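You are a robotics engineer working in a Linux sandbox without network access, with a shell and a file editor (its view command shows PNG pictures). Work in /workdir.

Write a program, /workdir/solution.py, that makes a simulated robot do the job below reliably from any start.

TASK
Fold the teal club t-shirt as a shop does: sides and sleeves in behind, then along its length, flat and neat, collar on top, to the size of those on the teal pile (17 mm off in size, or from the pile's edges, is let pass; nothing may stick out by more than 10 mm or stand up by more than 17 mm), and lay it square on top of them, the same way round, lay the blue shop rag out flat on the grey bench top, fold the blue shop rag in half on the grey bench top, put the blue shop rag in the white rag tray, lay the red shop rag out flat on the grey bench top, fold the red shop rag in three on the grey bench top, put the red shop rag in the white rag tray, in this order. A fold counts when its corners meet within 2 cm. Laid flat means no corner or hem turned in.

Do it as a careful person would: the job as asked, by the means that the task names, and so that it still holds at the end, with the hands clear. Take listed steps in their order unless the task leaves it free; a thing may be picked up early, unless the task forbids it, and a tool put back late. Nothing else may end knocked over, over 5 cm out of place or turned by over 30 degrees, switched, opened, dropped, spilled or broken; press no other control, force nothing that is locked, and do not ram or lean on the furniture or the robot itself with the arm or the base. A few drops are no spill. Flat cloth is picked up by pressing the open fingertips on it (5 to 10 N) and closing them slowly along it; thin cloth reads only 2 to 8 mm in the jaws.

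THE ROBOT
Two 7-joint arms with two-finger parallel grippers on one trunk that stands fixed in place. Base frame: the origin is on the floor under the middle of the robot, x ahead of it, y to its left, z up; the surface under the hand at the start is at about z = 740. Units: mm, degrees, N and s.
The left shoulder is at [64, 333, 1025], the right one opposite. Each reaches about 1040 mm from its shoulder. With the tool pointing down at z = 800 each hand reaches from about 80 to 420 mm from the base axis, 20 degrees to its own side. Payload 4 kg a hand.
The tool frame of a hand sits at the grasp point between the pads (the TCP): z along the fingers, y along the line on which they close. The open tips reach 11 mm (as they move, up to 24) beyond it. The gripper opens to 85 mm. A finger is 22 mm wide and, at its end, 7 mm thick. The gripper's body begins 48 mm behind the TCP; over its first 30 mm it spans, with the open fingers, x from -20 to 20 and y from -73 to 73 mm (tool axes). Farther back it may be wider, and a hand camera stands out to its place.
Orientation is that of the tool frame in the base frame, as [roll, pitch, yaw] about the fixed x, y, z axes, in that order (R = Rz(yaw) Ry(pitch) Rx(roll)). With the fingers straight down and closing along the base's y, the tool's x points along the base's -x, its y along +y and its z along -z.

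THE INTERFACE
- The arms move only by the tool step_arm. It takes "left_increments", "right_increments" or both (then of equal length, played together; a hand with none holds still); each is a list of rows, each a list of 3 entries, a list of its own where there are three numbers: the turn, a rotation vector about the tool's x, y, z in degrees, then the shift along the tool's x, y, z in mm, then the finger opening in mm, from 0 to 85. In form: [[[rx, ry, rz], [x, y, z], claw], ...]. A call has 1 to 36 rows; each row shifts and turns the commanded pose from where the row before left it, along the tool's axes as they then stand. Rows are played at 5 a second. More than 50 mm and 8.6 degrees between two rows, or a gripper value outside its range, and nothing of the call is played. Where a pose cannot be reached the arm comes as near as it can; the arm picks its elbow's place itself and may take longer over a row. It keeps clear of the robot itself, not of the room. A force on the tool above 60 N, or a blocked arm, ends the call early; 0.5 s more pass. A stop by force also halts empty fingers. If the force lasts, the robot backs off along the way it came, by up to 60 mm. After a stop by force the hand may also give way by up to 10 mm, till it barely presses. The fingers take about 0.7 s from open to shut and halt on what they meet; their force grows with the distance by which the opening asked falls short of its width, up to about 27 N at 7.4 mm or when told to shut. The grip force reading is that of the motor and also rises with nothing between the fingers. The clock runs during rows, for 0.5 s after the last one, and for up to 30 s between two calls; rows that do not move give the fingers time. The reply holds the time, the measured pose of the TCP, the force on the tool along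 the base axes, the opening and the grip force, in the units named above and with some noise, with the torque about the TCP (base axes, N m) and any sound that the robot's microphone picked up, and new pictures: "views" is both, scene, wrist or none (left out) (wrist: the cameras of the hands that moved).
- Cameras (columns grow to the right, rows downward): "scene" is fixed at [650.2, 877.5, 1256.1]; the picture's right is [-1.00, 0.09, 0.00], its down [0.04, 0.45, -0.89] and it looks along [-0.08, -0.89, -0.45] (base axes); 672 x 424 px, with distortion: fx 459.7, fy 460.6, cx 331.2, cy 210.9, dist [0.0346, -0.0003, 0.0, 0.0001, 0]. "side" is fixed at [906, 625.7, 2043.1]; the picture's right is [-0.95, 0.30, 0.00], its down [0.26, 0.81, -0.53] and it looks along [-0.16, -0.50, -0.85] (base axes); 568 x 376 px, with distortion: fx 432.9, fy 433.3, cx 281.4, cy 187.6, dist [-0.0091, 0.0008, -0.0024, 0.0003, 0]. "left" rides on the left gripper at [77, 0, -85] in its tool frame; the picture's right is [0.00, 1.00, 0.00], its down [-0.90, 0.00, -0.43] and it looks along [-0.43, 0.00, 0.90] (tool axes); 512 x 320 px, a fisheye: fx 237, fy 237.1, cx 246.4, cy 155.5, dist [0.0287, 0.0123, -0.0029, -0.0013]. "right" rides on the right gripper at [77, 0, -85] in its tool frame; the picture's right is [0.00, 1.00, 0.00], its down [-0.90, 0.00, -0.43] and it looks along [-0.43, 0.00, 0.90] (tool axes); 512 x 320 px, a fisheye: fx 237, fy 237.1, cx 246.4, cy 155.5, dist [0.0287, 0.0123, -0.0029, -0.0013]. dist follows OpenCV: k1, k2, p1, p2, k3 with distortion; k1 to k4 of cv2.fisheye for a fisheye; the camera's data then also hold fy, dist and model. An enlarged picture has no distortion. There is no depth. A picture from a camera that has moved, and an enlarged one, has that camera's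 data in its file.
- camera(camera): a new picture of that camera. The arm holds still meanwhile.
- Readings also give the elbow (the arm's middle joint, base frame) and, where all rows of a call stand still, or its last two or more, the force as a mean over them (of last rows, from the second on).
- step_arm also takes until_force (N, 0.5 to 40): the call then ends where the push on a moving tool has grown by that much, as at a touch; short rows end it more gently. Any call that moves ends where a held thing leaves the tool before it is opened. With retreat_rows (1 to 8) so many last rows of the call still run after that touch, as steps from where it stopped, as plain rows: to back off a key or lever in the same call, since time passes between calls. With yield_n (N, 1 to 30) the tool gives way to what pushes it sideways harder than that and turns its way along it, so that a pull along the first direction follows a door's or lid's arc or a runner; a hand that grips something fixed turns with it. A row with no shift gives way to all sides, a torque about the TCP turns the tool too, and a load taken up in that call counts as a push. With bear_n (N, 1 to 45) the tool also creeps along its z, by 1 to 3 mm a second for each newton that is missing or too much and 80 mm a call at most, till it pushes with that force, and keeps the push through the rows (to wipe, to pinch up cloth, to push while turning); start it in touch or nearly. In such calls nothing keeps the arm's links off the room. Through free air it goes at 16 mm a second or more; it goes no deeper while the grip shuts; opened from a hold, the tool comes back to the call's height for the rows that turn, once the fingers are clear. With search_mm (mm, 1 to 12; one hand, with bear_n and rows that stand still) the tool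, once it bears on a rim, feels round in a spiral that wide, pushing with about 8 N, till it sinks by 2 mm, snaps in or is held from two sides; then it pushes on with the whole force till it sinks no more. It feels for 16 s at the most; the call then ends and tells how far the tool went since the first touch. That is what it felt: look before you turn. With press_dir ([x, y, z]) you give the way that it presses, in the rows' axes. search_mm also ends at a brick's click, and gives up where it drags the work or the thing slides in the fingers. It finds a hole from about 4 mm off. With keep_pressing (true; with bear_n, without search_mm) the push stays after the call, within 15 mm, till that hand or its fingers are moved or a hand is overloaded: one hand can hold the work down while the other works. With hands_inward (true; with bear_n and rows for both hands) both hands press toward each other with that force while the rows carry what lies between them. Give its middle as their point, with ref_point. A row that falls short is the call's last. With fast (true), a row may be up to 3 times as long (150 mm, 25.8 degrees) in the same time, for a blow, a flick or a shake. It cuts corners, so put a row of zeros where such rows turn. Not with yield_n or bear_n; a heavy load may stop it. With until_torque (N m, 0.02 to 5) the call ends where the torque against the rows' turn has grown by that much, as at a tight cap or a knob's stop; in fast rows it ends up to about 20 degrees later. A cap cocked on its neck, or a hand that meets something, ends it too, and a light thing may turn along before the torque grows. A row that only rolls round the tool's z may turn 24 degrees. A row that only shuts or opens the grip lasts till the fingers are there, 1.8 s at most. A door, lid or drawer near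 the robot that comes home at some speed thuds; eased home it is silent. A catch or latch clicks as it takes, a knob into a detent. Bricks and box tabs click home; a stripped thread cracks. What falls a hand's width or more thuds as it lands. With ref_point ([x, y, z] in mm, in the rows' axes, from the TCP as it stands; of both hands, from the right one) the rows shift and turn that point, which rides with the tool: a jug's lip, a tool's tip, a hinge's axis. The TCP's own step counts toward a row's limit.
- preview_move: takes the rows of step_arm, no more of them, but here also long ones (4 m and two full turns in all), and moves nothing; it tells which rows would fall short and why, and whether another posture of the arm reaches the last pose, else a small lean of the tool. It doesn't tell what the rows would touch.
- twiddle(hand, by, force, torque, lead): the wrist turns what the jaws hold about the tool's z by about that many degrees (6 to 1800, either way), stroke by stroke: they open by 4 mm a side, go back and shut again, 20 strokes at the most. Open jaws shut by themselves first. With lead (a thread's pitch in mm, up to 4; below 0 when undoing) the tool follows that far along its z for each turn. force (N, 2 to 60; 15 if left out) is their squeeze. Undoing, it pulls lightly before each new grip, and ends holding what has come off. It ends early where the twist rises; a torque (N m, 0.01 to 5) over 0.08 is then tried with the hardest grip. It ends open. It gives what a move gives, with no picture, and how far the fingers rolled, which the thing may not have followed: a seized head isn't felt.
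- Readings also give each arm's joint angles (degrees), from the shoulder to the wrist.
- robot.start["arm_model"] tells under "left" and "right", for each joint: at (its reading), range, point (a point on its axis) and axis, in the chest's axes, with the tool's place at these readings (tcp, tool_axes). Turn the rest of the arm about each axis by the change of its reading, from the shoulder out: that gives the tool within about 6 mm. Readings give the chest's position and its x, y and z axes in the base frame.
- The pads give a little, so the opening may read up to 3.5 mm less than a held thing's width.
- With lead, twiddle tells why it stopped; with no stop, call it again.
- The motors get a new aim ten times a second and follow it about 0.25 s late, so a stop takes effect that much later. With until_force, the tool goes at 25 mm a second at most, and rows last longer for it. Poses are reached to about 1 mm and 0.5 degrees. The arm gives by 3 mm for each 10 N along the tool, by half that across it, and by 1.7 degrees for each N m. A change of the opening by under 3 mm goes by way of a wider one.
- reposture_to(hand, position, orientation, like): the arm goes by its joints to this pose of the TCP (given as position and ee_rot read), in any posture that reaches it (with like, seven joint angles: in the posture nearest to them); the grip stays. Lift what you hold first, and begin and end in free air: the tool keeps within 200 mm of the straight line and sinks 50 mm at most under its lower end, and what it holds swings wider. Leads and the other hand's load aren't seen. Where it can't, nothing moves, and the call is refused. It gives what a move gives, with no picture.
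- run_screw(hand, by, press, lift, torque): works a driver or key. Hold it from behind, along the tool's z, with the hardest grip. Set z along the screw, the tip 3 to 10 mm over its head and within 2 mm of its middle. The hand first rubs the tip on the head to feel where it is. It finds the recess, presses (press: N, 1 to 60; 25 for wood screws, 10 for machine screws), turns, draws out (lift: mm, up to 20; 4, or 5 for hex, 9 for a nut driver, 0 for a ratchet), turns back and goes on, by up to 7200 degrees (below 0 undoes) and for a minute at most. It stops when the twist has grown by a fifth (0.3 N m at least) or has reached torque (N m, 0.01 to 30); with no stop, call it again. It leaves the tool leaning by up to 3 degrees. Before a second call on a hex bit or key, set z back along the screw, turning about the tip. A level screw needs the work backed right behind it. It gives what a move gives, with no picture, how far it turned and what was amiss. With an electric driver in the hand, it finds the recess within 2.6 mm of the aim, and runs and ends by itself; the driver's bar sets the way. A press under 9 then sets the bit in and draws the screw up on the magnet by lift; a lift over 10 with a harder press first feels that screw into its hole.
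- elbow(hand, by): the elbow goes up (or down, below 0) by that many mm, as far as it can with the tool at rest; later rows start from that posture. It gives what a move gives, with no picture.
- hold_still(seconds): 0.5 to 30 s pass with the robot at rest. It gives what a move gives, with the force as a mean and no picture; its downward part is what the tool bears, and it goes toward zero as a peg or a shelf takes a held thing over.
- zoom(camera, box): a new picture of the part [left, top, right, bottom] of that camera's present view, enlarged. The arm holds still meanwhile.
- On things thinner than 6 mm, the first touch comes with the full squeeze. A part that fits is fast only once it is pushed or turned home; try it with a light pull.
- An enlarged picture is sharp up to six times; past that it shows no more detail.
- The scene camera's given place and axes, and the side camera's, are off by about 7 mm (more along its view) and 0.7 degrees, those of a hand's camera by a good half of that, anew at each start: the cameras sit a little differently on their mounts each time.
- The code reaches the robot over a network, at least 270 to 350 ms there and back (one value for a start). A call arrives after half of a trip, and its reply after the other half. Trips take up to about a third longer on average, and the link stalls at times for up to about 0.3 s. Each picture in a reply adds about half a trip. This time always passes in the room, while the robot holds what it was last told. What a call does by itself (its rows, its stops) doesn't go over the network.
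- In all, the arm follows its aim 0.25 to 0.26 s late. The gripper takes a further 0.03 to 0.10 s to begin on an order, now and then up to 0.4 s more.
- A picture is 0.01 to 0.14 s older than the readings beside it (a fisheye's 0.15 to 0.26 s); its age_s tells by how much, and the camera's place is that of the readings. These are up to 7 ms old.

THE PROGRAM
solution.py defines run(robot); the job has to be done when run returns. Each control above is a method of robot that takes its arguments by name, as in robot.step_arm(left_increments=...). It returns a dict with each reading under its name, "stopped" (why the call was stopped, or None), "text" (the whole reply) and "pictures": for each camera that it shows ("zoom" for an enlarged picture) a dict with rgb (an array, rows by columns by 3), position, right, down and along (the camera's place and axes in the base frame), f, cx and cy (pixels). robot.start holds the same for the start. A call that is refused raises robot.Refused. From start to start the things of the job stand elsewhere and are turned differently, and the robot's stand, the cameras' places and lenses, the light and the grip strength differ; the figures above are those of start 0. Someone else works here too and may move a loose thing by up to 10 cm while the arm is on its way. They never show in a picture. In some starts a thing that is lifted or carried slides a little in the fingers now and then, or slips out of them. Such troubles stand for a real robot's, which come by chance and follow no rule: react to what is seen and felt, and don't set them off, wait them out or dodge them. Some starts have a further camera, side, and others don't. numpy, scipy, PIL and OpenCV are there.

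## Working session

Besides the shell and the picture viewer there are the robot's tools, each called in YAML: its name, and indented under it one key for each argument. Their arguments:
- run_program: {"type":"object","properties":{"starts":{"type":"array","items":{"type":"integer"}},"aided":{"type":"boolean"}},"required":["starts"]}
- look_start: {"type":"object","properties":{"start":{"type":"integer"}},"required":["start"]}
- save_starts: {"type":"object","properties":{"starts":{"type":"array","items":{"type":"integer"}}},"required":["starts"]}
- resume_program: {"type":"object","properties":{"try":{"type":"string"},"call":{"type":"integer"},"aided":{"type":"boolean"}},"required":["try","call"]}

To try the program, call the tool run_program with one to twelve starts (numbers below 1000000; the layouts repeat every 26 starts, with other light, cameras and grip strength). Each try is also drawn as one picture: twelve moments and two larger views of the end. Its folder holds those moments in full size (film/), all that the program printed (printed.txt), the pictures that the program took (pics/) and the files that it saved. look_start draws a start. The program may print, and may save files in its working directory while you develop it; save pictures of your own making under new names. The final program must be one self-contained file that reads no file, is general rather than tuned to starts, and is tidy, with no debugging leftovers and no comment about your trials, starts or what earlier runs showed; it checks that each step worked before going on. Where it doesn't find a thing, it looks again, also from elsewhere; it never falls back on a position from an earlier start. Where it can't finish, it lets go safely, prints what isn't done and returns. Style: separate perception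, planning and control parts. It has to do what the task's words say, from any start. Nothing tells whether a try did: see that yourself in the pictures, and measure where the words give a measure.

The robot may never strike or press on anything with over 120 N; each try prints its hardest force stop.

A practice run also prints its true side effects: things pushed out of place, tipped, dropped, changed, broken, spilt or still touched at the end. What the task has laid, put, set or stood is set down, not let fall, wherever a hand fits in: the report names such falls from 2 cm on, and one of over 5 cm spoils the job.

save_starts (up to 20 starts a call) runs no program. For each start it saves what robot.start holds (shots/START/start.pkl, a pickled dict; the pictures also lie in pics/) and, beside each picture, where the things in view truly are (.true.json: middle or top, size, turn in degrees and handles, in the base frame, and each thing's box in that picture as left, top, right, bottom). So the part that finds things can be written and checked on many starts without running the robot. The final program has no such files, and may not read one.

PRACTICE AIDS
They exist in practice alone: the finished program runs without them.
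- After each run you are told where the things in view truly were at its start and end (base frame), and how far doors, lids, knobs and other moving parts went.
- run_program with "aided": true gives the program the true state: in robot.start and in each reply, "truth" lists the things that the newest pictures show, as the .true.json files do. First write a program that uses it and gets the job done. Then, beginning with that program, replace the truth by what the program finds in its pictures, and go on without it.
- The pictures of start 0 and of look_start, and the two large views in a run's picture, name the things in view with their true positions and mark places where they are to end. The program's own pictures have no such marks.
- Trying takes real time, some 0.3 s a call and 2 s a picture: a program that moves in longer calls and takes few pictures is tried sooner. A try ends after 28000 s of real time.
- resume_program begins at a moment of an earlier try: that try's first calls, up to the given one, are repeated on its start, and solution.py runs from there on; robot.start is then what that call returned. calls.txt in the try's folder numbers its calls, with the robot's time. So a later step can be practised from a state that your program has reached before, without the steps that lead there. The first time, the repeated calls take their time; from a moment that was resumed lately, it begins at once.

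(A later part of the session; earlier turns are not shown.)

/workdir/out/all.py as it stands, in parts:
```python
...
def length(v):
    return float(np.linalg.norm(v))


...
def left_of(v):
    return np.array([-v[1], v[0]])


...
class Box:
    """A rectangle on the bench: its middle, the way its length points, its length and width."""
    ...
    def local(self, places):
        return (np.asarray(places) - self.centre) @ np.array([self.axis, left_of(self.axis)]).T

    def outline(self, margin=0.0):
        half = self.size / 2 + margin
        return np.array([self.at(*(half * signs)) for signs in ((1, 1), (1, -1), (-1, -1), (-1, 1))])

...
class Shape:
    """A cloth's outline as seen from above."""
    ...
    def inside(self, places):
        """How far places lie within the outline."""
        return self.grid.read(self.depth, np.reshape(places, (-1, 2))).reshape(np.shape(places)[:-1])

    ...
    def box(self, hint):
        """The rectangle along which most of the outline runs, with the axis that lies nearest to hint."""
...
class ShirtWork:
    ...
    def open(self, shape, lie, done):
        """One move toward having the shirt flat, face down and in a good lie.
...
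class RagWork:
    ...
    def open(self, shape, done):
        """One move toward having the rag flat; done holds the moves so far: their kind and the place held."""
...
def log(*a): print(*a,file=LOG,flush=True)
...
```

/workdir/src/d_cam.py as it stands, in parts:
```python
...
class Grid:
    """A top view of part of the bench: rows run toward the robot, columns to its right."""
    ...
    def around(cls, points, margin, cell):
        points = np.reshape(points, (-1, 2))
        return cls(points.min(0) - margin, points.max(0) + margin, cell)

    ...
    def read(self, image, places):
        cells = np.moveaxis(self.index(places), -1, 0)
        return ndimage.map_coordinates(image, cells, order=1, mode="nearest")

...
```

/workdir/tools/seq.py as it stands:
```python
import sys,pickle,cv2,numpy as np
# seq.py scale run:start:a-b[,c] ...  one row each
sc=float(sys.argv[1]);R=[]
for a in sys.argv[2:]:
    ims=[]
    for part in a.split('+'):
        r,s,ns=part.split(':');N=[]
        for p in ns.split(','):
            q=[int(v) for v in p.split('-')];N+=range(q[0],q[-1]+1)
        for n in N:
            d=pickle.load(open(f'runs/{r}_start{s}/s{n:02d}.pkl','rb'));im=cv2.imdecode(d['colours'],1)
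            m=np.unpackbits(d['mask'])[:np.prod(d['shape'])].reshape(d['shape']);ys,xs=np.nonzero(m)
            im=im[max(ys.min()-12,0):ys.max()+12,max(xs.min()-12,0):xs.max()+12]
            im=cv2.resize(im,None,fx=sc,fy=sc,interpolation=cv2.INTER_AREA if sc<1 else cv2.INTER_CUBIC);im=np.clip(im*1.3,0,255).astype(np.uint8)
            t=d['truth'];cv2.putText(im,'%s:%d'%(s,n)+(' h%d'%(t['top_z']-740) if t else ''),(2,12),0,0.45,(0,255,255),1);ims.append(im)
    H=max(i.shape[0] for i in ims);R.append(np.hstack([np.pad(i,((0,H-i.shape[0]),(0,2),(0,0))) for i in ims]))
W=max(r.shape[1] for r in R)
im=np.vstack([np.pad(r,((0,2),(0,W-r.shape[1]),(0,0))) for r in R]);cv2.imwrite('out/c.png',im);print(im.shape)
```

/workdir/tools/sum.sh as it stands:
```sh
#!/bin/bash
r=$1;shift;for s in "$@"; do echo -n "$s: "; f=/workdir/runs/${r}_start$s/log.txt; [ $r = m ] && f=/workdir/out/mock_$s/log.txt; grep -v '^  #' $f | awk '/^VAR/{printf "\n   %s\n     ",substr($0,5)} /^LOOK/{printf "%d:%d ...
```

```bash
cd /workdir; tools/sum.sh 026 0 1 2 3 5 7 8 9 11 14 15 19 | cut -c1-420; ls runs | cut -d_ -f1 | uniq -c | tail -22
```

```text
0: 1:22 draw 2:26 3:30 draw 4:58 5:25 draw 6:23 draw + 7:28 hem 8:42 slant 9:54 part 10:70 hem 11:69 hem 12:66 hem 13:68 hem 14:66 hem + 15:70 hem 16:75 FLAT 
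   F2.1
     fold 17:38 
   T2.1.0
     put 18:37 
   T2.2.1
     put + + ![the fingers are empty] 19:37 hem 20:37 slant 21:66 part 22:73 iron0 23:73 iron1 24:74 hem 25:73 iron0 iron0 26:74 iron1 iron1 27:74 hem 28:75 iron0 iron0 29:75 iron1 30:75 hem ![the fingers are empty] ![the blue rag does not come to lie flat] 31:74 iron0 iron0 32:71 iron1 iron1 33:73 
1: 1:26 draw 2:27 3:30 draw 4:60 5:17 draw 6:42 slant 7:33 draw + 8:31 slant + 9:29 draw 10:25 draw + 11:40 slant 12:33 draw 13:28 slant + 14:23 draw 15:30 slant + 16:27 draw ![the red rag does not come to lie flat] 17:32 slant ![the fingers are empty] 18:30 slant + 19:24 draw 20:33 draw + 21:21 draw 22:33 draw 23:34 draw 24:33 draw 25:28 draw 26:27 draw 27:28 draw 28:28 draw ![the red rag does not come to lie flat] 
2: 1:22 draw 2:23 3:30 draw 4:60 5:23 draw 6:26 slant 7:32 draw + 8:32 draw 9:35 draw 10:42 draw 11:26 draw 12:34 hem 13:36 draw 14:23 slant 15:64 hem 16:72 iron0 ![the blue rag does not come to lie flat] 17:73 iron0 18:74 iron1 19:74 hem 20:73 iron0 iron0 21:72 iron1 iron1 22:72 part 23:74 iron0 iron0 24:75 iron1 25:75 hem 26:74 iron0 27:75 iron1 28:75 hem ![the blue rag does not come to lie flat] 29:74 iron0 30:75 
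3: 1:20 draw 2:18 3:30 draw 4:59 5:16 draw 6:29 slant 7:50 hem 8:73 iron0 9:73 FLAT 
   F2.1
     fold 10:37 
   T2.0.0
     put + ![stopped in row 3 (left hand): the held thing l] 11:37 hem 12:39 slant 13:68 iron0 iron0 14:71 iron1 iron1 iron1 15:71 part 16:73 iron0 17:73 iron1 18:74 FLAT 
   F2.2
     fold 19:37 
   T2.1.0
     put + 20:36 
   T2.2.1
     put + + ![the fingers are empty] 21:37 hem 22:39 slant + 23:29 draw 24:27 draw + 25:21 draw 26:47 slant 27:53 part + 28:72 iron0 iron0 29:73 iron1 30:74 hem 31:70 iron0 32:74 iron1 iron1 ![the red rag does not come to lie flat] 
5: 1:22 draw 2:18 3:30 draw 4:55 5:18 draw 6:22 draw 7:55 hem 8:73 iron0 9:73 iron1 10:73 hem 11:74 iron0 iron0 12:73 iron1 iron1 13:72 part 14:71 iron0 iron0 15:73 iron1 16:73 FLAT 
   F3.2
     fold + 17:24 
   T3.0.0
     put 18:24 
   T3.1.1
     put 19:28 unfold + 20:32 draw 21:28 hem ![the fingers are empty] 22:30 slant 23:29 draw 24:30 draw 25:38 slant + 26:39 hem 27:73 iron0 iron0 28:74 FLAT 
   F3.0
     fold + 29:24 
   T3.2.0
     put ![stopped in row 17 (left hand): the arm was blo] 30:33 hem 31:56 hem 32:72 iron0 33:72 iron1 34:70 
7: 1:22 draw 2:22 3:30 draw + 4:62 5:16 draw 6:33 draw 7:41 draw 8:55 hem 9:73 iron0 iron0 10:74 iron1 iron1 11:75 hem 12:74 iron0 13:75 iron1 14:75 FLAT 
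   F2.0
     fold 15:38 
   T2.2.0
     put + 16:38 
   T2.3.1
     put + 17:37 unfold 18:70 hem 19:73 iron0 iron0 20:74 iron1 21:75 FLAT 
   F2.1
     fold 22:37 
   T2.0.0
     put 23:37 
   T2.1.1
     put 24:36 unfold 25:38 draw 26:25 draw 27:39 draw 28:30 draw 29:40 draw 30:32 draw 31:26 hem + 32:28 draw + 33:30 draw + 34:40 
8: 1:22 draw 2:29 3:30 draw 4:59 5:28 draw 6:46 part 7:66 hem 8:74 iron0 9:75 FLAT 
   F3.1
     fold ![the fingers are empty] 10:69 iron0 iron0 11:75 FLAT 
   F3.2
     fold 12:30 unfold 13:63 hem 14:75 FLAT 
   F3.0
     fold 15:31 unfold 16:63 hem 17:75 iron0 18:75 FLAT 
   F3.1
     fold ![the fingers are empty] 19:73 iron0 20:70 hem 21:75 iron0 22:75 FLAT 
   F3.2
     fold + 23:32 unfold ![the fingers are empty] 24:31 hem 25:72 iron0 iron0 26:74 FLAT 
   F3.0
     fold 27:28 unfold 28:70 iron0 29:74 FLAT 
   F3.1
     fold + + 30:29 unfold 31:42 hem 32:74 iron0 33:75 FLAT 
   F3.2
     fold + 34:28 
9: 1:22 draw 2:28 3:30 draw 4:55 5:17 draw 6:38 slant 7:54 hem + 8:71 iron0 iron0 9:73 iron1 10:73 hem 11:74 iron0 12:75 iron1 13:75 hem 14:74 iron0 15:74 iron1 16:75 hem ![the red rag does not come to lie flat] 17:75 iron0 18:74 iron1 19:75 hem 20:75 iron0 21:74 iron1 22:75 hem 23:75 iron0 24:75 iron1 25:75 hem 26:75 iron0 27:75 iron1 28:75 hem ![the red rag does not come to lie flat] 29:75 iron0 30:75 iron1 31:75 h
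11: 1:22 draw 2:19 3:30 draw 4:57 5:19 draw 6:23 draw + 7:31 hem + 8:31 draw 9:32 draw 10:36 draw ![the fingers are empty] 11:36 draw 12:30 slant 13:43 draw 14:35 draw + 15:52 hem 16:73 iron0 ![the blue rag does not come to lie flat] 17:74 iron0 18:74 FLAT 
   F2.0
     fold 19:37 
   T2.1.0
     put + 20:36 
   T2.2.1
     put 21:36 unfold 22:60 hem 23:65 hem 24:71 iron0 25:72 iron1 26:74 hem ![the fingers are empty] 27:68 iron0 iron0 iron0 28:74 iron1 29:74 FLAT 
   F2.1
     fold 30:37 
   T2.3.0
     put 31:37 
   T2.0.1
     put 32:36 
14: 1:21 draw 2:23 3:30 draw 4:57 5:17 draw 6:35 slant 7:59 hem 8:73 iron0 9:74 iron1 10:74 hem 11:74 iron0 12:74 iron1 13:74 hem 14:74 iron0 15:74 iron1 16:74 hem ![the red rag does not come to lie flat] 17:74 iron0 18:75 iron1 19:75 hem 20:74 iron0 21:74 iron1 22:75 hem 23:74 iron0 24:75 iron1 25:75 hem + 26:69 part ![the fingers are empty] 27:24 draw 28:32 slant ![the red rag does not come to lie flat] 29:34 draw 
   F3.1
     fold + 34:27 
   T3.0.0
     ![the hands cannot put the red rag in the tray] 35:27 draw 36:25 hem 37:40 draw + 38:37 
15: 1:21 draw 2:26 3:30 draw + 4:61 5:25 draw + 6:24 draw + 7:35 draw 8:28 draw + 9:38 slant + 10:39 hem + 11:72 iron0 iron0 12:74 iron1 iron1 13:73 part 14:73 iron0 iron0 15:73 FLAT 
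   F2.2
     fold + 16:40 
   T2.3.0
     put 17:38 
   T2.0.1
     put 18:39 unfold 19:68 hem 20:74 iron0 iron0 21:73 iron1 22:74 hem 23:71 iron0 iron0 24:73 iron1 25:72 hem 26:72 iron0 iron0 27:73 iron1 iron1 28:74 FLAT 
   F2.0
     fold 29:37 
   T2.1.0
     put + 30:30 
19: 1:22 draw 2:18 3:30 draw 4:60 5:16 draw 6:32 slant + ![the fingers are empty] 7:30 draw 8:53 hem 9:69 iron0 10:68 iron1 11:69 hem 12:71 iron0 13:74 FLAT 
   F3.0
     fold 14:28 
   T3.2.0
     put + + ![the fingers are empty] 15:28 hem 16:43 slant 17:36 hem ![the fingers are empty] 18:37 hem 19:48 hem 20:75 iron0 21:75 FLAT 
   F3.1
     fold + 22:27 
   T3.3.0
     ![the hands cannot put the red rag in the tray] 23:27 hem 24:46 hem ![the fingers are empty] 25:14 draw 26:51 hem 27:73 iron0 iron0 28:74 iron1 29:74 hem 30:74 iron0 iron0 31:74 iron1 32:74 FLAT 
   F3.2
     fold + 33:27 
   T3.4.0
     put 34:30 
     12 021
     12 022
     12 023
      1 024
      1 025
     12 026
      1 027
      1 028
      1 029
      1 030
      1 031
      1 032
      1 033
      1 034
      1 035
      1 036
      1 037
      1 038
      1 039
      1 040
      1 041
      1 042
```

```bash
cd /workdir; for r in 025 024; do tools/sum.sh $r 0 1 2 3 5 7 8 9 11 14 15 19 2>/dev/null | cut -c1-330; done; cat tools/t_pile.py
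```

```text
0: 
1: 
2: 
3: 
5: 
7: 
8: 
9: 
11: 
14: 
15: 
19: 
0: 
1: 
2: 
3: 
5: 
7: 
8: 
9: 
11: 
14: 
15: 
19: 
import sys,re,ast,numpy as np
np.set_printoptions(precision=0,suppress=True,linewidth=200)
for s in sys.argv[2:]:
    L=open(f'runs/{sys.argv[1]}_start{s}/log.txt').read().split('\n');var='';seen=0;boxes=[]
    for i,l in enumerate(L):
        if l.startswith('VAR'): var=l[4:22];seen=0
        if l.startswith('BOX'): boxes.append(l)
        if l.startswith('PILE'):
            P=ast.literal_eval(l[5:]);p=max(P,key=lambda t:(t.get('middle') or t.get('centre'))[2]) if P else None
            if p is None: continue
            k=L[i-1];m=re.search(r'(\[\[.*\]\]) (\[.*\]) open \S+ top (\S+)',k)
            if not m: continue
            C=np.array(ast.literal_eval(m[1]));N=np.array(ast.literal_eval(m[2]));c=np.array(p.get('middle') or p.get('centre'));a=np.radians((p.get('turn') or p.get('yaw') or p.get('turned'))+90);R=np.array([[np.cos(a),-np.sin(a),0],[np.sin(a),np.cos(a),0],[0,0,1]])
            b=next(x for x in L[i:] if x.startswith('BOX'));v=[np.array([float(q) for q in g.split()]) for g in re.findall(r'\[([^\]]*)\]',b)]
            prev=[np.array([float(q) for q in g.split()]) for g in re.findall(r'\[([^\]]*)\]',boxes[-1])]
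            print(s,var,'packet',prev[1] if not seen else '','neck',(N-c)@R-(0,0,11),'hem',*((C[:2]-c)@R-(0,0,11)),'top',float(m[3])-782,'| seen',v[1],v[2],v[3],'pile err',(v[4]-c[:2])@R[:2,:2]);seen+=1
```

```bash
cd /workdir; python3 tools/seq.py 0.95 026:9:13,16,17,19,20 026:14:11,14,15,17,18 026:2:24,25,26,27,28; for s in 9 14 2; do grep -E "^(LOOK|FLAWS|PLAN)" runs/026_start$s/log.txt | awk '/^LOOK/{n=$2} n>=11&&n<=17' | cut -c1-230; done | head -70
```

```text
(887, 1477, 3)
LOOK 11 red t 268.0 area 74778 views 2 [[650.0, -112.0, 741.0], [380.0, -118.0, 741.0], [379.0, 152.0, 741.0], [630.0, 136.0, 741.0]] None open 0.99 top 751.0
FLAWS [274. 272.] [27.7  8.2  6.9  7.5]
PLAN iron0 #94 l [644. 129.] [135.  -0.   0.] -> [644. 129.] [135.   0.   0.]
LOOK 12 red t 282.3 area 75089 views 2 [[681.0, -86.0, 741.0], [411.0, -93.0, 741.0], [408.0, 177.0, 741.0], [662.0, 167.0, 741.0]] None open 0.99 top 748.0
FLAWS [273. 273.] [22.7  7.8  2.6  5.9]
PLAN iron1 #101 l [676. 161.] [135.  -0.   0.] -> [676. 161.] [135.   0.   0.]
LOOK 13 red t 297.9 area 75025 views 2 [[696.0, -71.0, 741.0], [427.0, -81.0, 741.0], [421.0, 189.0, 741.0], [676.0, 183.0, 741.0]] None open 0.99 top 747.0
FLAWS [272.9 273.4] [23.   7.3  3.3  6.8]
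PLAN lay the red rag out #108 l [423. 174.] [91.  0.  0.] -> [420. 139.] [91.  0.  0.] r [426. -64.] [271.   0.   0.] -> [420. -99.] [271.   0.   0.]
LOOK 14 red t 326.2 area 74769 views 2 [[648.0, -104.0, 741.0], [380.0, -114.0, 741.0], [374.0, 158.0, 741.0], [625.0, 146.0, 741.0]] None open 1.0 top 749.0
FLAWS [274.3 273.7] [29.9  8.2  8.9  6.6]
PLAN iron0 #118 l [635. 140.] [136.  -0.   0.] -> [635. 140.] [136.   0.   0.]
LOOK 15 red t 340.4 area 74817 views 2 [[683.0, -71.0, 741.0], [415.0, -85.0, 741.0], [401.0, 183.0, 741.0], [655.0, 182.0, 741.0]] None open 0.98 top 748.0
FLAWS [272.9 272.6] [25.6  7.6  6.4  6.1]
PLAN iron1 #125 l [667. 176.] [138.  -0.   0.] -> [667. 176.] [138.   0.   0.]
LOOK 16 red t 356.6 area 75001 views 2 [[698.0, -55.0, 741.0], [431.0, -71.0, 741.0], [414.0, 197.0, 741.0], [669.0, 198.0, 741.0]] None open 1.0 top 749.0
FLAWS [273.2 273.5] [24.8  8.1  7.3  6.4]
PLAN lay the red rag out #132 l [416. 182.] [94.  0.  0.] -> [420. 139.] [90.  0.  0.] r [431. -55.] [274.   0.   0.] -> [420. -99.] [270.   0.   0.]
LOOK 17 red t 392.4 area 75078 views 2 [[633.0, -128.0, 741.0], [367.0, -122.0, 741.0], [376.0, 154.0, 741.0], [630.0, 123.0, 741.0]] None open 1.0 top 751.0
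FLAWS [274.4 272.3] [25.9  6.7  8.5  2.5]
PLAN iron0 #142 l [640. 117.] [132.  -0.   0.] -> [640. 117.] [132.   0.   0.]
LOOK 11 red t 245.9 area 74031 views 2 [[650.0, 10.0, 743.0], [630.0, 264.0, 741.0], [381.0, 273.0, 747.0], [382.0, 3.0, 744.0]] None open 0.99 top 753.0
FLAWS [272.7 271.5] [21.   5.9  7.2  6.1]
PLAN iron0 #86 l [640. 257.] [136.  -0.   0.] -> [640. 257.] [136.   0.   0.]
LOOK 12 red t 261.5 area 74344 views 2 [[685.0, 44.0, 744.0], [664.0, 299.0, 741.0], [410.0, 302.0, 747.0], [417.0, 33.0, 742.0]] None open 1.0 top 749.0
FLAWS [272.6 273.3] [21.   7.2  7.4  3.9]
PLAN iron1 #93 l [673. 292.] [137.  -0.   0.] -> [673. 292.] [137.   0.   0.]
LOOK 13 red t 276.9 area 74621 views 2 [[699.0, 57.0, 744.0], [680.0, 313.0, 741.0], [425.0, 317.0, 747.0], [431.0, 48.0, 742.0]] None open 0.99 top 749.0
FLAWS [273.3 273. ] [20.6  6.7  6.9  3.2]
PLAN lay the red rag out #100 l [423. 303.] [92.  0.  0.] -> [420. 260.] [90.  0.  0.] r [428.  63.] [272.   0.   0.] -> [420.  20.] [270.   0.   0.]
LOOK 14 red t 307.3 area 74190 views 2 [[650.0, 9.0, 741.0], [631.0, 263.0, 741.0], [383.0, 272.0, 746.0], [382.0, 3.0, 746.0]] None open 0.99 top 754.0
FLAWS [273.2 272.4] [20.9  7.8  4.4  7.2]
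PLAN iron0 #110 l [641. 256.] [136.  -0.   0.] -> [641. 256.] [136.   0.   0.]
LOOK 15 red t 321.6 area 74728 views 2 [[681.0, 39.0, 741.0], [663.0, 295.0, 741.0], [409.0, 301.0, 747.0], [412.0, 31.0, 744.0]] None open 1.0 top 752.0
FLAWS [273.6 273.1] [20.6  7.7  5.8  4. ]
PLAN iron1 #117 l [672. 288.] [137.  -0.   0.] -> [672. 288.] [137.   0.   0.]
LOOK 16 red t 338.6 area 74956 views 2 [[695.0, 53.0, 741.0], [679.0, 309.0, 741.0], [424.0, 316.0, 747.0], [428.0, 46.0, 744.0]] None open 0.99 top 752.0
FLAWS [274.  274.4] [21.   8.3  4.9  4.3]
PLAN lay the red rag out #124 l [421. 302.] [91.  0.  0.] -> [420. 261.] [90.  0.  0.] r [425.  60.] [271.   0.   0.] -> [420.  19.] [270.   0.   0.]
LOOK 17 red t 368.6 area 74959 views 2 [[647.0, 6.0, 741.0], [637.0, 262.0, 741.0], [380.0, 279.0, 751.0], [378.0, 11.0, 745.0]] None open 1.0 top 753.0
FLAWS [273.6 273.5] [22.3  6.9  5.   0.7]
PLAN iron0 #134 l [647. 253.] [134.  -0.   0.] -> [647. 253.] [134.   0.   0.]
LOOK 11 blue t 279.7 area 26916 views 2 [[617.0, 62.0, 752.0], [499.0, 4.0, 759.0], [495.0, -12.0, 752.0], [583.0, 232.0, 758.0]] None open 0.36 top 774.0
PLAN draw the blue rag out #89 l [446.  -0.] [132.   0.   0.] -> [580. 200.] [132.   0.   0.]
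LOOK 12 blue t 310.6 area 34495 views 2 [[650.0, 93.0, 741.0], [616.0, 197.0, 741.0], [554.0, -23.0, 741.0], [534.0, 82.0, 741.0]] None open 0.45 top 771.0
PLAN lay the blue rag out #97 l [552. 232.] [58.  0.  0.] -> [400. 136.] [91.  0.  0.] r [425.  39.] [238.   0.  -0.] -> [400. -96.] [271.   0.   0.]
LOOK 13 blue t 339.3 area 36372 views 2 [[539.0, 111.0, 741.0], [447.0, 156.0, 741.0], [508.0, -92.0, 741.0], [438.0, -76.0, 746.0]] None open 0.48 top 764.0
PLAN draw the blue rag out #107 l [538. 108.] [116.  -0.   0.] -> [580. 200.] [116.   0.   0.]
LOOK 14 blue t 367.7 area 23528 views 2 [[587.0, 216.0, 745.0], [586.0, 10.0, 741.0], [454.0, -59.0, 750.0], [571.0, -25.0, 768.0]] None open 0.33 top 770.0
PLAN lay the blue rag out #116 r [471.  12.] [264.   0.  -0.] -> [640. -91.] [290.   0.   0.] l [586. 222.] [165.  -0.   0.] -> [640. 131.] [191.   0.   0.]
LOOK 15 blue t 402.9 area 64532 views 3 [[667.0, 170.0, 741.0], [431.0, 62.0, 754.0], [532.0, -186.0, 745.0], [712.0, -40.0, 742.0]] None open 0.86 top 766.0
PLAN lay the blue rag out #127 l [432.  47.] [113.   0.   0.] -> [400. 140.] [90.  0.  0.] r [ 525. -174.] [293.   0.   0.] -> [ 400. -100.] [270.   0.   0.]
LOOK 16 blue t 435.2 area 72917 views 2 [[619.0, 176.0, 741.0], [361.0, 143.0, 764.0], [359.0, -109.0, 746.0], [627.0, -90.0, 746.0]] None open 0.95 top 764.0
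FLAWS [270.3 270.1] [ 3.2  7.7 -0.1 21. ]
PLAN iron0 #137 l [363. 140.] [227.   0.  -0.] -> [363. 140.] [227.   0.   0.]
LOOK 17 blue t 449.0 area 73994 views 2 [[586.0, 205.0, 741.0], [329.0, 175.0, 765.0], [329.0, -82.0, 745.0], [597.0, -62.0, 745.0]] None open 0.98 top 765.0
FLAWS [272.2 272. ] [ 4.9  7.8  2.8 19.6]
PLAN iron0 #144 l [329. 173.] [227.   0.  -0.] -> [329. 173.] [227.   0.   0.]
```

View /workdir/out/c.png

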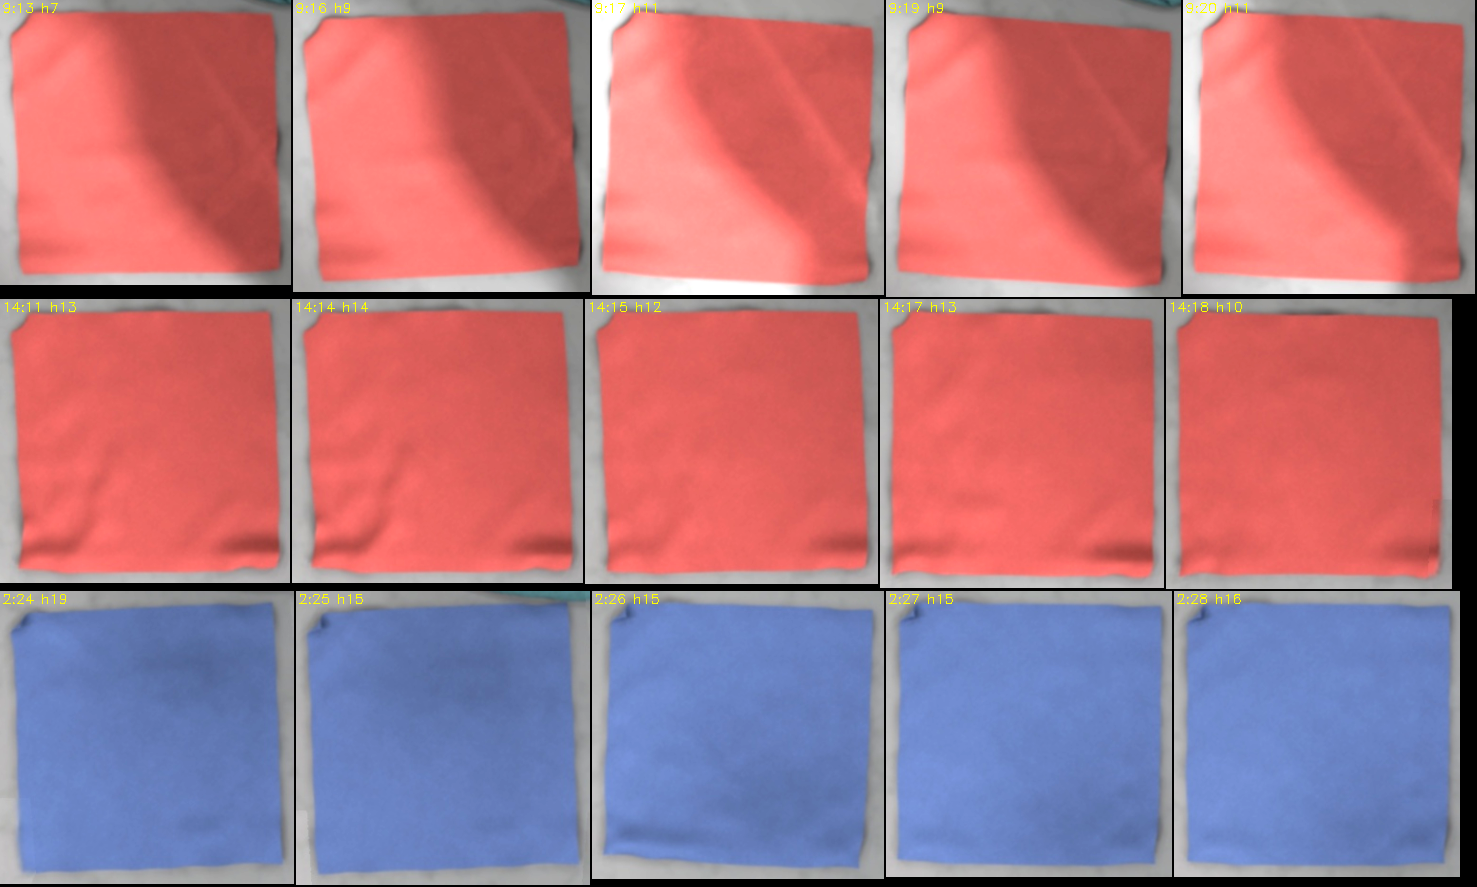

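```bash
cd /workdir; cat tools/t_rag2.py; cat > tools/t_chk.py <<'E'
import sys,glob,pickle,re,os,itertools
src=''.join(open(f).read() for f in sorted(glob.glob('/workdir/src/[a-f]_*.py')));exec(src)
np.set_printoptions(precision=0,suppress=True,linewidth=200)
class S: pass
def load(f):
    d=pickle.load(open(f,'rb'));m=np.unpackbits(d['mask'])[:np.prod(d['shape'])].reshape(d['shape']).astype(bool)
    g=Grid((0,0),(10,10),1.0);g.corner=d['corner'];g.shape=d['shape']
    s=S();s.grid=g;s.area=lambda m:m.sum();s.tint=lambda n:np.zeros_like(m)
    return Shape(s,m),d['truth']
def miss(C,box,n):
    C=box.local(C)
    if n==2: return min(max(length(C[a]-C[b]),length(C[c]-C[d])) for a,b,c,d in((0,1,2,3),(0,3,1,2)))
    best=1e9
    for k in range(4):
      P=np.roll(C,k,0)
      for sy in(1,-1):
        T=np.array([(45.3,136*sy),(45.3,-136*sy),(-45.3,-136*sy),(-45.3,136*sy)]);best=min(best,np.linalg.norm(P-T,axis=1).max())
    return best
if __name__=='__main__':
  rows=[]
  for d in sys.argv[1:]:
    L=open(d+'/log.txt').read().split('\n');k=0;var=''
    for l in L:
        if l.startswith('VAR'): var=l[4:]
        if l.startswith('LOOK'): k=int(l.split()[1]);cl=l.split()[2]
        if l.startswith('BOX') and cl!='teal':
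            sh,t=load(d+'/s%02d.pkl'%k)
            if not t: continue
            n=int(var[1]) if var[:1] in('F','T') else 2+(cl=='red')
            b=Box.around(sh.rim,(1,0));b=sh.box(b.axis if b.size[0]<b.size[1] else left_of(b.axis));P=b.local(sh.rim)
            gap=-sh.inside(outline(b)).min() if 0 else 0
            rows.append((n,miss(np.array(t['own_corners'])[:,:2],b,n),d[-12:],k,var,b.size,np.ptp(P,axis=0),sh.area/1000,-sh.inside(b.outline()),t['top_z']-740))
  for r in sorted(rows,key=lambda r:r[:2]): print(r[0],'%3.0f'%r[1],*r[2:7],'%.1f'%r[7],*r[8:])
E
sed -n 1,40p src/d_cam.py | grep -n "class Grid" -A22 | head -30; python3 tools/t_chk.py runs/026_start* runs/02[789]* runs/03* runs/04[012]* 2>&1 | tail -130
```

```text
import sys,glob,re;sys.path.insert(0,'tools');from load import load;load(globals());from shape import stored
np.set_printoptions(precision=0,suppress=True,linewidth=220)
rows=[]
for f in [g for a in sys.argv[1:] for g in sorted(glob.glob(f'runs/{a}*/log.txt'))]:
    last='';var='';pin=laid='';prev=None;flat=None
    for l in open(f):
        if l.startswith('VAR'): var=l[4:].strip()
        if l.startswith('PLAN'): last=l.split('#')[0][5:];plan=l
        if l.startswith('PINCHED'): pin=' '.join(l.split()[1:])
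        if l.startswith('LAID'): laid=' '.join(l.split()[1:])
        if l.startswith('TROUBLE') and re.match('(fold|put) the (blue|red)',last): rows.append((var,f[5:-8]+' '+l.strip()+' '+pin));last=''
        if l.startswith('LOOK') and l.split()[2]!='teal':
            n=int(l.split()[1])
            if re.match('(fold|put) the (blue|red)',last):
                sh,d=stored(globals(),f.replace('log.txt','s%02d.pkl'%n));t=d['truth'];lay=int(var[1])
                b=Box.around(sh.rim,(1,0));b=sh.box(b.axis if b.size[0]<b.size[1] else left_of(b.axis));L=b.local(sh.rim)
                w=[sum((sh.edge(b.at(g*b.size[0]/2,y),g*b.axis,45)-b.centre)@b.axis*g for g in(1,-1)) for y in(-120,-60,0,60,120)]
                out=max((np.abs(L)-b.size/2).max(0));gap=-sh.inside(b.outline()).min()
                P=np.array(t['own_corners'],float);C=b.local(P[:,:2])
                if last[0]=='f':
                    m=np.array(re.findall(r'\[\s*(-?\d+)\.\s+(-?\d+)\.\] \[[^\]]*\] -> \[\s*(-?\d+)\.\s+(-?\d+)\.\]',plan),float);way=unit((m[:,2:]-m[:,:2]).mean(0))
                    P0=np.array(stored(globals(),f.replace('log.txt','s%02d.pkl'%pn))[1]['truth']['own_corners'],float);b0=stored(globals(),f.replace('log.txt','s%02d.pkl'%pn))[0].box(way);L0=b0.local(P0[:,:2]);o=np.lexsort((L0[:,1]>0,L0[:,0]>0))
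                    pre='flat '+str(np.linalg.norm(np.abs(L0[o])-136,axis=1))
                else: pre='from '+str(prev)
                C=C[o];sg=-np.sign(C[:2,0].mean());E=np.c_[sg*C[:,0]+b.size[0]/2,b.size[1]/2-np.abs(C[:,1])]
                if lay==2: D=np.array([length(C[0]-C[2]),length(C[1]-C[3])])
                else: E[2:,0]=b.size[0]-E[2:,0];D=np.linalg.norm(E,axis=1)
                prev=D
                rows.append((var,' '.join(str(x) for x in(f[5:-8].replace('_start',':')+':%d'%n,'OK ' if D.max()<20 else 'BAD',D,pre,'top',E[:2].ravel(),'bot',E[2:].ravel(),'box',b.size,'w',np.array(w),'o%.0f g%.0f'%(out,gap),'a%.1f'%(sh.area/1000),'h%d'%(t['top_z']-740),'pin',pin,'/',laid))))
            pn=n;last=''
for v,r in sorted(rows): print(v,r)
7:class Grid:
8-    """A top view of part of the bench: rows run toward the robot, columns to its right."""
9-
10-    def __init__(self, low, high, cell):
11-        self.cell = cell
12-        self.corner = np.array(high, float)
13-        self.shape = tuple(int(v) for v in np.ceil((self.corner - np.asarray(low)) / cell))
14-
15-    @classmethod
16-    def around(cls, points, margin, cell):
17-        points = np.reshape(points, (-1, 2))
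18-        return cls(points.min(0) - margin, points.max(0) + margin, cell)
19-
20-    def places(self):
21-        return self.corner - self.cell * np.stack(np.indices(self.shape), -1)
22-
23-    def place(self, cells):
24-        return self.corner - self.cell * np.asarray(cells, float)
25-
26-    def index(self, places):
27-        return (self.corner - np.asarray(places, float)) / self.cell
28-
29-    def points(self, mask):
2   3 s/029_start8 2 F2 [137. 276.] [139. 281.] 38.4 [-0.  3.  1.  4.] 11.0
2   4 s/026_start0 18 T2.1.0 [138. 276.] [140. 278.] 38.0 [5. 1. 2. 0.] 13.0
2   4 s/036_start8 2 F2 [137. 276.] [139. 281.] 38.4 [-0. -0. -0.  2.] 11.0
2   4 s/032_start8 2 F2 [137. 276.] [139. 281.] 38.4 [-0. -0.  1.  2.] 10.0
2   4 s/039_start8 2 F2 [137. 276.] [139. 282.] 38.5 [-1.  0.  0.  2.] 11.0
2   4 s/041_start8 2 F2 [137. 276.] [139. 281.] 38.4 [0. 0. 1. 3.] 11.0
2   5 s/027_start8 2 F2 [138. 277.] [142. 281.] 38.8 [ 2.  3. -1. -1.] 11.0
2   8 s/026_start3 10 F2.1 [135. 275.] [138. 277.] 37.3 [ 3.  3. -1.  0.] 18.0
2   8 s/034_start8 2 F2 [136. 277.] [139. 281.] 38.1 [-1.  0.  1.  4.] 14.0
2   9 /026_start11 30 F2.1 [136. 275.] [138. 277.] 37.7 [4. 2. 1. 0.] 13.0
2   9 s/026_start7 22 F2.1 [136. 276.] [138. 278.] 37.9 [5. 3. 1. 1.] 22.0
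2  10 s/034_start8 3 T2.0 [137. 266.] [142. 285.] 36.6 [2. 8. 5. 1.] 20.0
2  13 s/026_start7 16 T2.2.0 [136. 279.] [139. 285.] 38.2 [ 7.  4.  8. -0.] 16.0
2  15 /026_start11 19 F2.0 [135. 275.] [139. 278.] 37.5 [2. 2. 0. 0.] 19.0
2  16 s/034_start8 4 T2.1 [137. 266.] [143. 282.] 36.3 [3. 7. 5. 5.] 21.0
2  17 s/026_start0 17 F2.1 [137. 275.] [139. 279.] 38.1 [ 4.  1. -2. -0.] 16.0
2  20 /026_start11 31 T2.3.0 [136. 276.] [138. 278.] 37.8 [7. 1. 3. 0.] 17.0
2  21 s/034_start8 5 T2.2 [138. 269.] [144. 283.] 37.2 [5. 3. 2. 2.] 22.0
2  22 s/026_start7 15 F2.0 [138. 276.] [141. 281.] 38.1 [ 5.  2. 12.  1.] 14.0
2  24 /026_start11 32 T2.0.1 [133. 280.] [136. 286.] 36.4 [ 5. 12. 15.  2.] 26.0
2  25 s/026_start3 19 F2.2 [136. 273.] [140. 277.] 37.4 [ 4.  4. -1. -1.] 17.0
2  26 s/026_start7 17 T2.3.1 [136. 279.] [143. 283.] 37.9 [ 6. 10.  9.  0.] 16.0
2  27 s/036_start8 3 T2.0 [134. 274.] [140. 279.] 36.9 [3. 1. 7. 4.] 19.0
2  32 s/026_start3 20 T2.1.0 [134. 274.] [139. 279.] 37.0 [12.  1.  3.  2.] 27.0
2  32 /026_start11 20 T2.1.0 [132. 283.] [142. 294.] 36.2 [19. 12. 14.  8.] 24.0
2  34 /026_start15 29 F2.0 [135. 277.] [137. 281.] 37.4 [3. 5. 4. 0.] 54.0
2  35 s/041_start8 3 T2.0 [135. 290.] [139. 301.] 38.2 [11.  8. 18. 15.] 26.0
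2  36 s/036_start8 4 T2.1 [137. 275.] [145. 295.] 37.2 [ 4. 13. 15. 11.] 20.0
2  36 /026_start11 21 T2.2.1 [133. 282.] [145. 291.] 37.0 [24.  5.  6.  7.] 23.0
2  39 s/026_start7 23 T2.0.0 [134. 281.] [144. 290.] 37.9 [ 3. 15.  8.  2.] 18.0
2  39 /026_start15 17 T2.3.0 [143. 279.] [156. 290.] 38.9 [ 5.  2. 16. 11.] 35.0
2  39 /026_start15 30 T2.1.0 [121. 255.] [131. 267.] 30.0 [11.  5.  2. 20.] 52.0
2  40 s/032_start8 3 T2.0 [121. 278.] [129. 285.] 34.4 [-3. -1.  3.  5.] 22.0
2  42 /026_start15 16 F2.2 [144. 278.] [156. 290.] 40.2 [ 1.  3. 16.  8.] 17.0
2  42 s/026_start7 24 T2.1.1 [129. 279.] [139. 285.] 36.3 [ 2. 12.  1.  5.] 21.0
2  43 /026_start15 18 T2.0.1 [142. 277.] [150. 290.] 39.2 [-0. 11. 15.  2.] 21.0
2  70 s/039_start8 3 T2.0 [146. 255.] [166. 262.] 38.0 [-0.  7. -3.  9.] 32.0
3   8 s/026_start8 34 F3.2 [104. 276.] [107. 280.] 28.9 [5. 0. 4. 2.] 21.0
3   8 s/037_start8 4 T3.1 [104. 278.] [108. 280.] 28.6 [8. 4. 4. 2.] 22.0
3   8 s/026_start5 29 F3.0 [ 92. 274.] [ 95. 279.] 24.7 [8. 6. 6. 5.] 32.0
3   9 s/033_start8 2 F3 [ 88. 282.] [ 90. 287.] 25.2 [4. 0. 4. 2.] 21.0
3   9 s/028_start8 2 F3 [ 99. 278.] [106. 283.] 27.7 [ 4.  6.  3. 10.] 32.0
3   9 /026_start19 14 F3.0 [102. 277.] [106. 279.] 28.2 [11.  6.  0.  4.] 18.0
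3  10 /026_start19 22 F3.1 [ 99. 276.] [104. 279.] 27.3 [11.  2.  0.  6.] 37.0
3  10 s/038_start8 2 F3 [ 93. 281.] [ 97. 286.] 26.4 [ 7. -2.  6.  6.] 19.0
3  12 s/026_start8 30 F3.1 [107. 282.] [113. 287.] 29.1 [12. 15. -1. 16.] 25.0
3  12 s/037_start8 2 F3 [ 86. 280.] [ 89. 289.] 24.5 [-0.  1.  2.  0.] 21.0
3  13 s/026_start8 27 F3.0 [102. 277.] [106. 281.] 28.5 [1. 6. 2. 3.] 23.0
3  14 s/030_start8 2 F3 [103. 278.] [110. 283.] 29.1 [1. 5. 3. 2.] 17.0
3  15 s/031_start8 2 F3 [ 86. 278.] [ 92. 286.] 24.5 [ 1. -1.  2.  0.] 20.0
3  16 s/026_start8 12 F3.2 [108. 278.] [110. 283.] 30.0 [4. 8. 1. 6.] 29.0
3  16 s/033_start8 3 T3.0 [113. 280.] [118. 289.] 31.3 [ 4. 11.  2. 12.] 20.0
3  16 s/037_start8 3 T3.0 [104. 275.] [108. 281.] 28.5 [5. 8. 5. 1.] 23.0
3  18 s/026_start8 15 F3.0 [112. 279.] [119. 283.] 31.2 [9. 3. 9. 1.] 20.0
3  18 s/033_start8 4 T3.1 [123. 278.] [127. 289.] 33.3 [ 8. 15.  2. 12.] 23.0
3  23 /026_start19 33 F3.2 [ 98. 280.] [105. 282.] 27.2 [17.  1. -0.  9.] 22.0
3  23 /026_start14 34 F3.1 [ 99. 282.] [113. 286.] 27.6 [ 5. 25.  3. 14.] 36.0
3  24 s/026_start8 23 F3.2 [118. 284.] [126. 292.] 32.7 [ 1. 15.  9. 17.] 34.0
3  25 s/042_start8 2 F3 [ 88. 287.] [ 95. 294.] 25.5 [10. -1.  9.  2.] 24.0
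3  25 s/035_start8 2 F3 [ 87. 288.] [ 92. 296.] 25.1 [15.  1.  6.  2.] 27.0
3  27 s/026_start5 18 T3.0.0 [ 91. 279.] [101. 284.] 24.5 [27.  2.  2.  4.] 35.0
3  27 s/042_start8 3 T3.0 [ 91. 284.] [101. 288.] 25.9 [10.  3. 11.  4.] 23.0
3  32 s/026_start5 17 F3.2 [ 95. 284.] [101. 288.] 24.8 [19.  5. 11. 16.] 38.0
3  32 s/031_start8 3 T3.0 [100. 278.] [105. 284.] 28.1 [-0.  7.  7.  2.] 31.0
3  35 s/042_start8 4 T3.1 [ 94. 283.] [104. 288.] 26.8 [ 5.  6. 11.  2.] 24.0
3  38 s/033_start8 5 T3.2 [149. 269.] [161. 289.] 39.7 [13.  5. -2. 23.] 25.0
3  49 s/040_start8 2 F3 [ 98. 282.] [119. 289.] 28.3 [ 8.  2.  4. 13.] 27.0
3  54 s/028_start8 3 T3.0 [140. 270.] [179. 303.] 36.1 [ 2. 26. 25. 21.] 20.0
3  56 s/040_start8 3 T3.0 [ 99. 276.] [119. 286.] 27.7 [10. -1.  1. 13.] 27.0
3  73 s/026_start5 19 T3.1.1 [103. 271.] [117. 279.] 28.0 [-3.  7.  0. 16.] 28.0
3 107 s/030_start8 3 T3.0 [ 85. 276.] [ 98. 281.] 23.7 [4. 5. 9. 4.] 29.0
3 109 s/035_start8 3 T3.0 [116. 296.] [157. 313.] 34.0 [ 14.  16.  23. -11.] 30.0
3 111 s/038_start8 3 T3.0 [157. 271.] [214. 307.] 40.9 [49. 42.  5. 15.] 31.0
3 170 /026_start19 34 T3.4.0 [115. 279.] [163. 298.] 30.1 [33. 27. 19.  6.] 51.0
```

```bash
cd /workdir; cat exp/spec.txt | nl -v27; for r in 034 039 033 037 042; do echo $r; grep -E "^(LOOK|PINCHED|LAID)" runs/${r}_start8/log.txt | cut -c1-200; done; python3 tools/t_rc.py 1.6 034:8:2 034:8:3 034:8:4 039:8:3 037:8:2 037:8:3 033:8:3
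```

```text
    27	dict(n=2,cin=9,cw=44,cd=34,cslide=0,dip=0,cunroll=False,cforth=20,copen=20,crise=2,snap=1)
    28	dict(n=3,how='ends',cw=44,cd=34,cslide=0,dip=0,cunroll=False,cforth=20,copen=20,crise=2,snap=1,film=1)
    29	dict(n=2,hints=((-1,0),),cin=9,cw=44,cd=34,cslide=0,dip=0,cunroll=False,cforth=20,copen=20,crise=2,snap=1)
    30	dict(n=3,hints=((-1,0),),how='near',cs=108,cw=40,cd=28,cslide=1,dip=5,cunroll=False,cforth=14,copen=22,crise=3,clean=25,snap=1,zb=-5)
    31	dict(n=3,hints=((-1,0),),how='ends',cw=44,cd=34,cslide=1,dip=4.5,cunroll=False,cforth=20,copen=20,crise=2,snap=1)
    32	dict(n=2,hints=((-1,0),),how='near',cs=115,cw=44,cd=34,cslide=1,dip=0,stack=2.6,cunroll=False,cforth=18,copen=20,crise=4,clean=25,snap=1,tlow=7,drag3=20)
    33	dict(n=3,hints=((-1,0),),how='ends',cw=44,cd=34,cslide=1,dip=4.5,cunroll=False,cforth=20,copen=20,crise=2,cdrag=50,coff=-6)
    34	dict(n=2,hints=((-1,0),),how='ends',cw=44,cd=34,cslide=1,dip=3.2,cunroll=False,cforth=20,copen=20,crise=2,cdrag=120,coff=-44,snap=1)
    35	dict(n=3,hints=((-1,0),),how='near',cin=25,cw=44,cd=34,cslide=1,dip=4.5,cunroll=False,cforth=22,copen=20,crise=1,drag3=15,reps=2,snap=1)
    36	dict(n=2,hints=((-1,0),),how='near',cin=30,cw=44,cd=34,cslide=1,dip=3.2,cunroll=False,cforth=22,copen=20,crise=1,drag3=20,reps=3)
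    37	dict(n=3,hints=((-1,0),),how='far',cin=27,cw=44,cd=34,cslide=1,dip=4.5,cunroll=False,cforth=22,copen=20,crise=1,drag3=15,reps=2,snap=1)
    38	dict(n=3,hints=((-1,0),),zf=8,rwipe=16,rrise=4,zb=-16,fsnap=2,how='far',cin=27,cw=44,cd=34,cslide=1,dip=4.5,cunroll=False,cforth=22,copen=20,crise=1,drag3=15,reps=1,tray=1)
    39	dict(n=2,hints=((-1,0),),how='far',cin=26,cw=44,cd=34,cslide=1,dip=3.2,cunroll=False,cforth=26,copen=14,crise=0,drag3=15,reps=2,tray=1,tlow=3)
    40	dict(n=3,hints=((1,0),),zf=8,rwipe=10,rrise=4,zb=-20,flean=15,how='far',cin=24,cw=44,cd=34,cslide=1,dip=4.5,cunroll=False,cforth=22,copen=20,crise=1,drag3=5,reps=1,fsnap=2)
    41	dict(n=2,hints=((-1,0),),how='near',cin=12,cw=46,cd=36,cslide=1,dip=3.2,cunroll=False,cforth=24,copen=18,crise=1,drag3=20,reps=3,tray=1)
    42	dict(n=3,hints=((-1,0),),zf=6,rwipe=16,rrise=3,zb=-12,how='far',cin=11,cw=46,cd=36,cslide=1,dip=4.5,cunroll=False,cforth=24,copen=18,crise=1,drag3=12,reps=3,tray=1)
034
LOOK 1 blue t 192.5 area 75803 views 2 [[634.0, 279.0, 741.0], [370.0, 248.0, 743.0], [390.0, -24.0, 741.0], [662.0, 3.0, 748.0]] None open 1.0 top 753.0
PINCHED 8.0 2.4
LAID 2.6 2.4
LOOK 2 blue t 222.4 area 38090 views 3 [[517.0, 267.0, 741.0], [519.0, 266.0, 743.0], [538.0, -7.0, 745.0], [546.0, -8.0, 741.0]] None open 0.51 top 754.0
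PINCHED 3.3 2.7
LAID 2.7 2.7
LOOK 3 blue t 247.9 area 36589 views 2 [[414.0, 215.0, 750.0], [406.0, 221.0, 741.0], [495.0, -20.0, 758.0], [504.0, -25.0, 741.0]] None open 0.5 top 760.0
PINCHED 3.9 3.0
LAID 3.9 3.0
LOOK 4 blue t 272.7 area 36317 views 2 [[443.0, 236.0, 754.0], [429.0, 244.0, 742.0], [457.0, -4.0, 761.0], [473.0, -7.0, 741.0]] None open 0.49 top 761.0
PINCHED 4.6 3.7
LAID 4.6 3.7
LOOK 5 blue t 297.4 area 37206 views 2 [[415.0, 205.0, 750.0], [397.0, 216.0, 741.0], [494.0, -28.0, 760.0], [513.0, -20.0, 741.0]] None open 0.5 top 762.0
039
LOOK 1 blue t 192.5 area 75819 views 2 [[634.0, 279.0, 741.0], [370.0, 248.0, 743.0], [390.0, -24.0, 741.0], [662.0, 3.0, 748.0]] None open 1.0 top 753.0
PINCHED 2.3 2.4
LAID 2.3 2.4
LOOK 2 blue t 220.6 area 38481 views 3 [[519.0, 267.0, 742.0], [517.0, 263.0, 742.0], [540.0, -10.0, 744.0], [544.0, -9.0, 741.0]] None open 0.51 top 751.0
PINCHED 2.9 6.1
LAID 2.6 5.8
LOOK 3 blue t 246.2 area 37976 views 2 [[413.0, 224.0, 747.0], [406.0, 231.0, 741.0], [501.0, -10.0, 741.0], [539.0, 49.0, 741.0]] None open 0.51 top 772.0
033
LOOK 1 blue t 192.5 area 75802 views 2 [[634.0, 279.0, 741.0], [370.0, 248.0, 743.0], [390.0, -24.0, 741.0], [662.0, 3.0, 748.0]] None open 1.0 top 753.0
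PINCHED 2.4 7.2
LAID 2.4 2.1
LOOK 2 blue t 218.4 area 25177 views 2 [[607.0, 281.0, 741.0], [527.0, 258.0, 749.0], [563.0, -7.0, 760.0], [644.0, 9.0, 749.0]] None open 0.34 top 761.0
PINCHED 8.9 4.3
LAID 2.7 3.5
LOOK 3 blue t 239.0 area 31274 views 2 [[510.0, 271.0, 741.0], [423.0, 215.0, 741.0], [536.0, -29.0, 742.0], [632.0, 31.0, 748.0]] None open 0.43 top 760.0
PINCHED 3.3 4.4
LAID 3.3 3.2
LOOK 4 blue t 260.2 area 33314 views 2 [[532.0, 261.0, 741.0], [438.0, 225.0, 746.0], [503.0, -40.0, 749.0], [615.0, 6.0, 747.0]] None open 0.45 top 763.0
PINCHED 8.0 3.0
LAID 4.6 3.0
LOOK 5 blue t 284.5 area 39738 views 2 [[478.0, 282.0, 741.0], [399.0, 209.0, 750.0], [537.0, -27.0, 745.0], [656.0, 81.0, 747.0]] None open 0.54 top 765.0
037
LOOK 1 blue t 192.5 area 75804 views 2 [[634.0, 279.0, 741.0], [370.0, 248.0, 743.0], [390.0, -24.0, 741.0], [662.0, 3.0, 748.0]] None open 1.0 top 753.0
PINCHED 2.4 6.6
LAID 2.4 2.3
LOOK 2 blue t 216.2 area 24454 views 2 [[640.0, 279.0, 741.0], [560.0, 268.0, 760.0], [563.0, -4.0, 760.0], [646.0, 2.0, 746.0]] None open 0.34 top 761.0
PINCHED 6.4 2.9
LAID 2.8 2.9
LOOK 3 blue t 241.3 area 28504 views 2 [[545.0, 270.0, 741.0], [449.0, 238.0, 743.0], [523.0, -9.0, 760.0], [619.0, 5.0, 746.0]] None open 0.4 top 763.0
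PINCHED 3.8 3.0
LAID 3.8 3.0
LOOK 4 blue t 264.8 area 28582 views 2 [[574.0, 250.0, 741.0], [475.0, 249.0, 746.0], [478.0, -16.0, 757.0], [575.0, -24.0, 747.0]] None open 0.39 top 762.0
042
LOOK 1 blue t 192.5 area 75817 views 2 [[634.0, 279.0, 741.0], [370.0, 248.0, 743.0], [390.0, -24.0, 741.0], [662.0, 3.0, 748.0]] None open 1.0 top 753.0
PINCHED 2.3 2.4
LAID 2.3 2.4
LOOK 2 blue t 211.9 area 25463 views 2 [[597.0, 291.0, 741.0], [535.0, 262.0, 748.0], [564.0, -5.0, 759.0], [643.0, 18.0, 748.0]] None open 0.34 top 764.0
PINCHED 3.3 3.4
LAID 3.3 3.3
LOOK 3 blue t 241.0 area 25919 views 2 [[503.0, 253.0, 741.0], [447.0, 215.0, 744.0], [546.0, -28.0, 761.0], [607.0, -1.0, 741.0]] None open 0.35 top 763.0
PINCHED 2.8 7.8
LAID 2.8 2.4
LOOK 4 blue t 265.0 area 26789 views 2 [[544.0, 257.0, 741.0], [478.0, 238.0, 744.0], [504.0, -24.0, 764.0], [570.0, -14.0, 741.0]] None open 0.37 top 764.0
```

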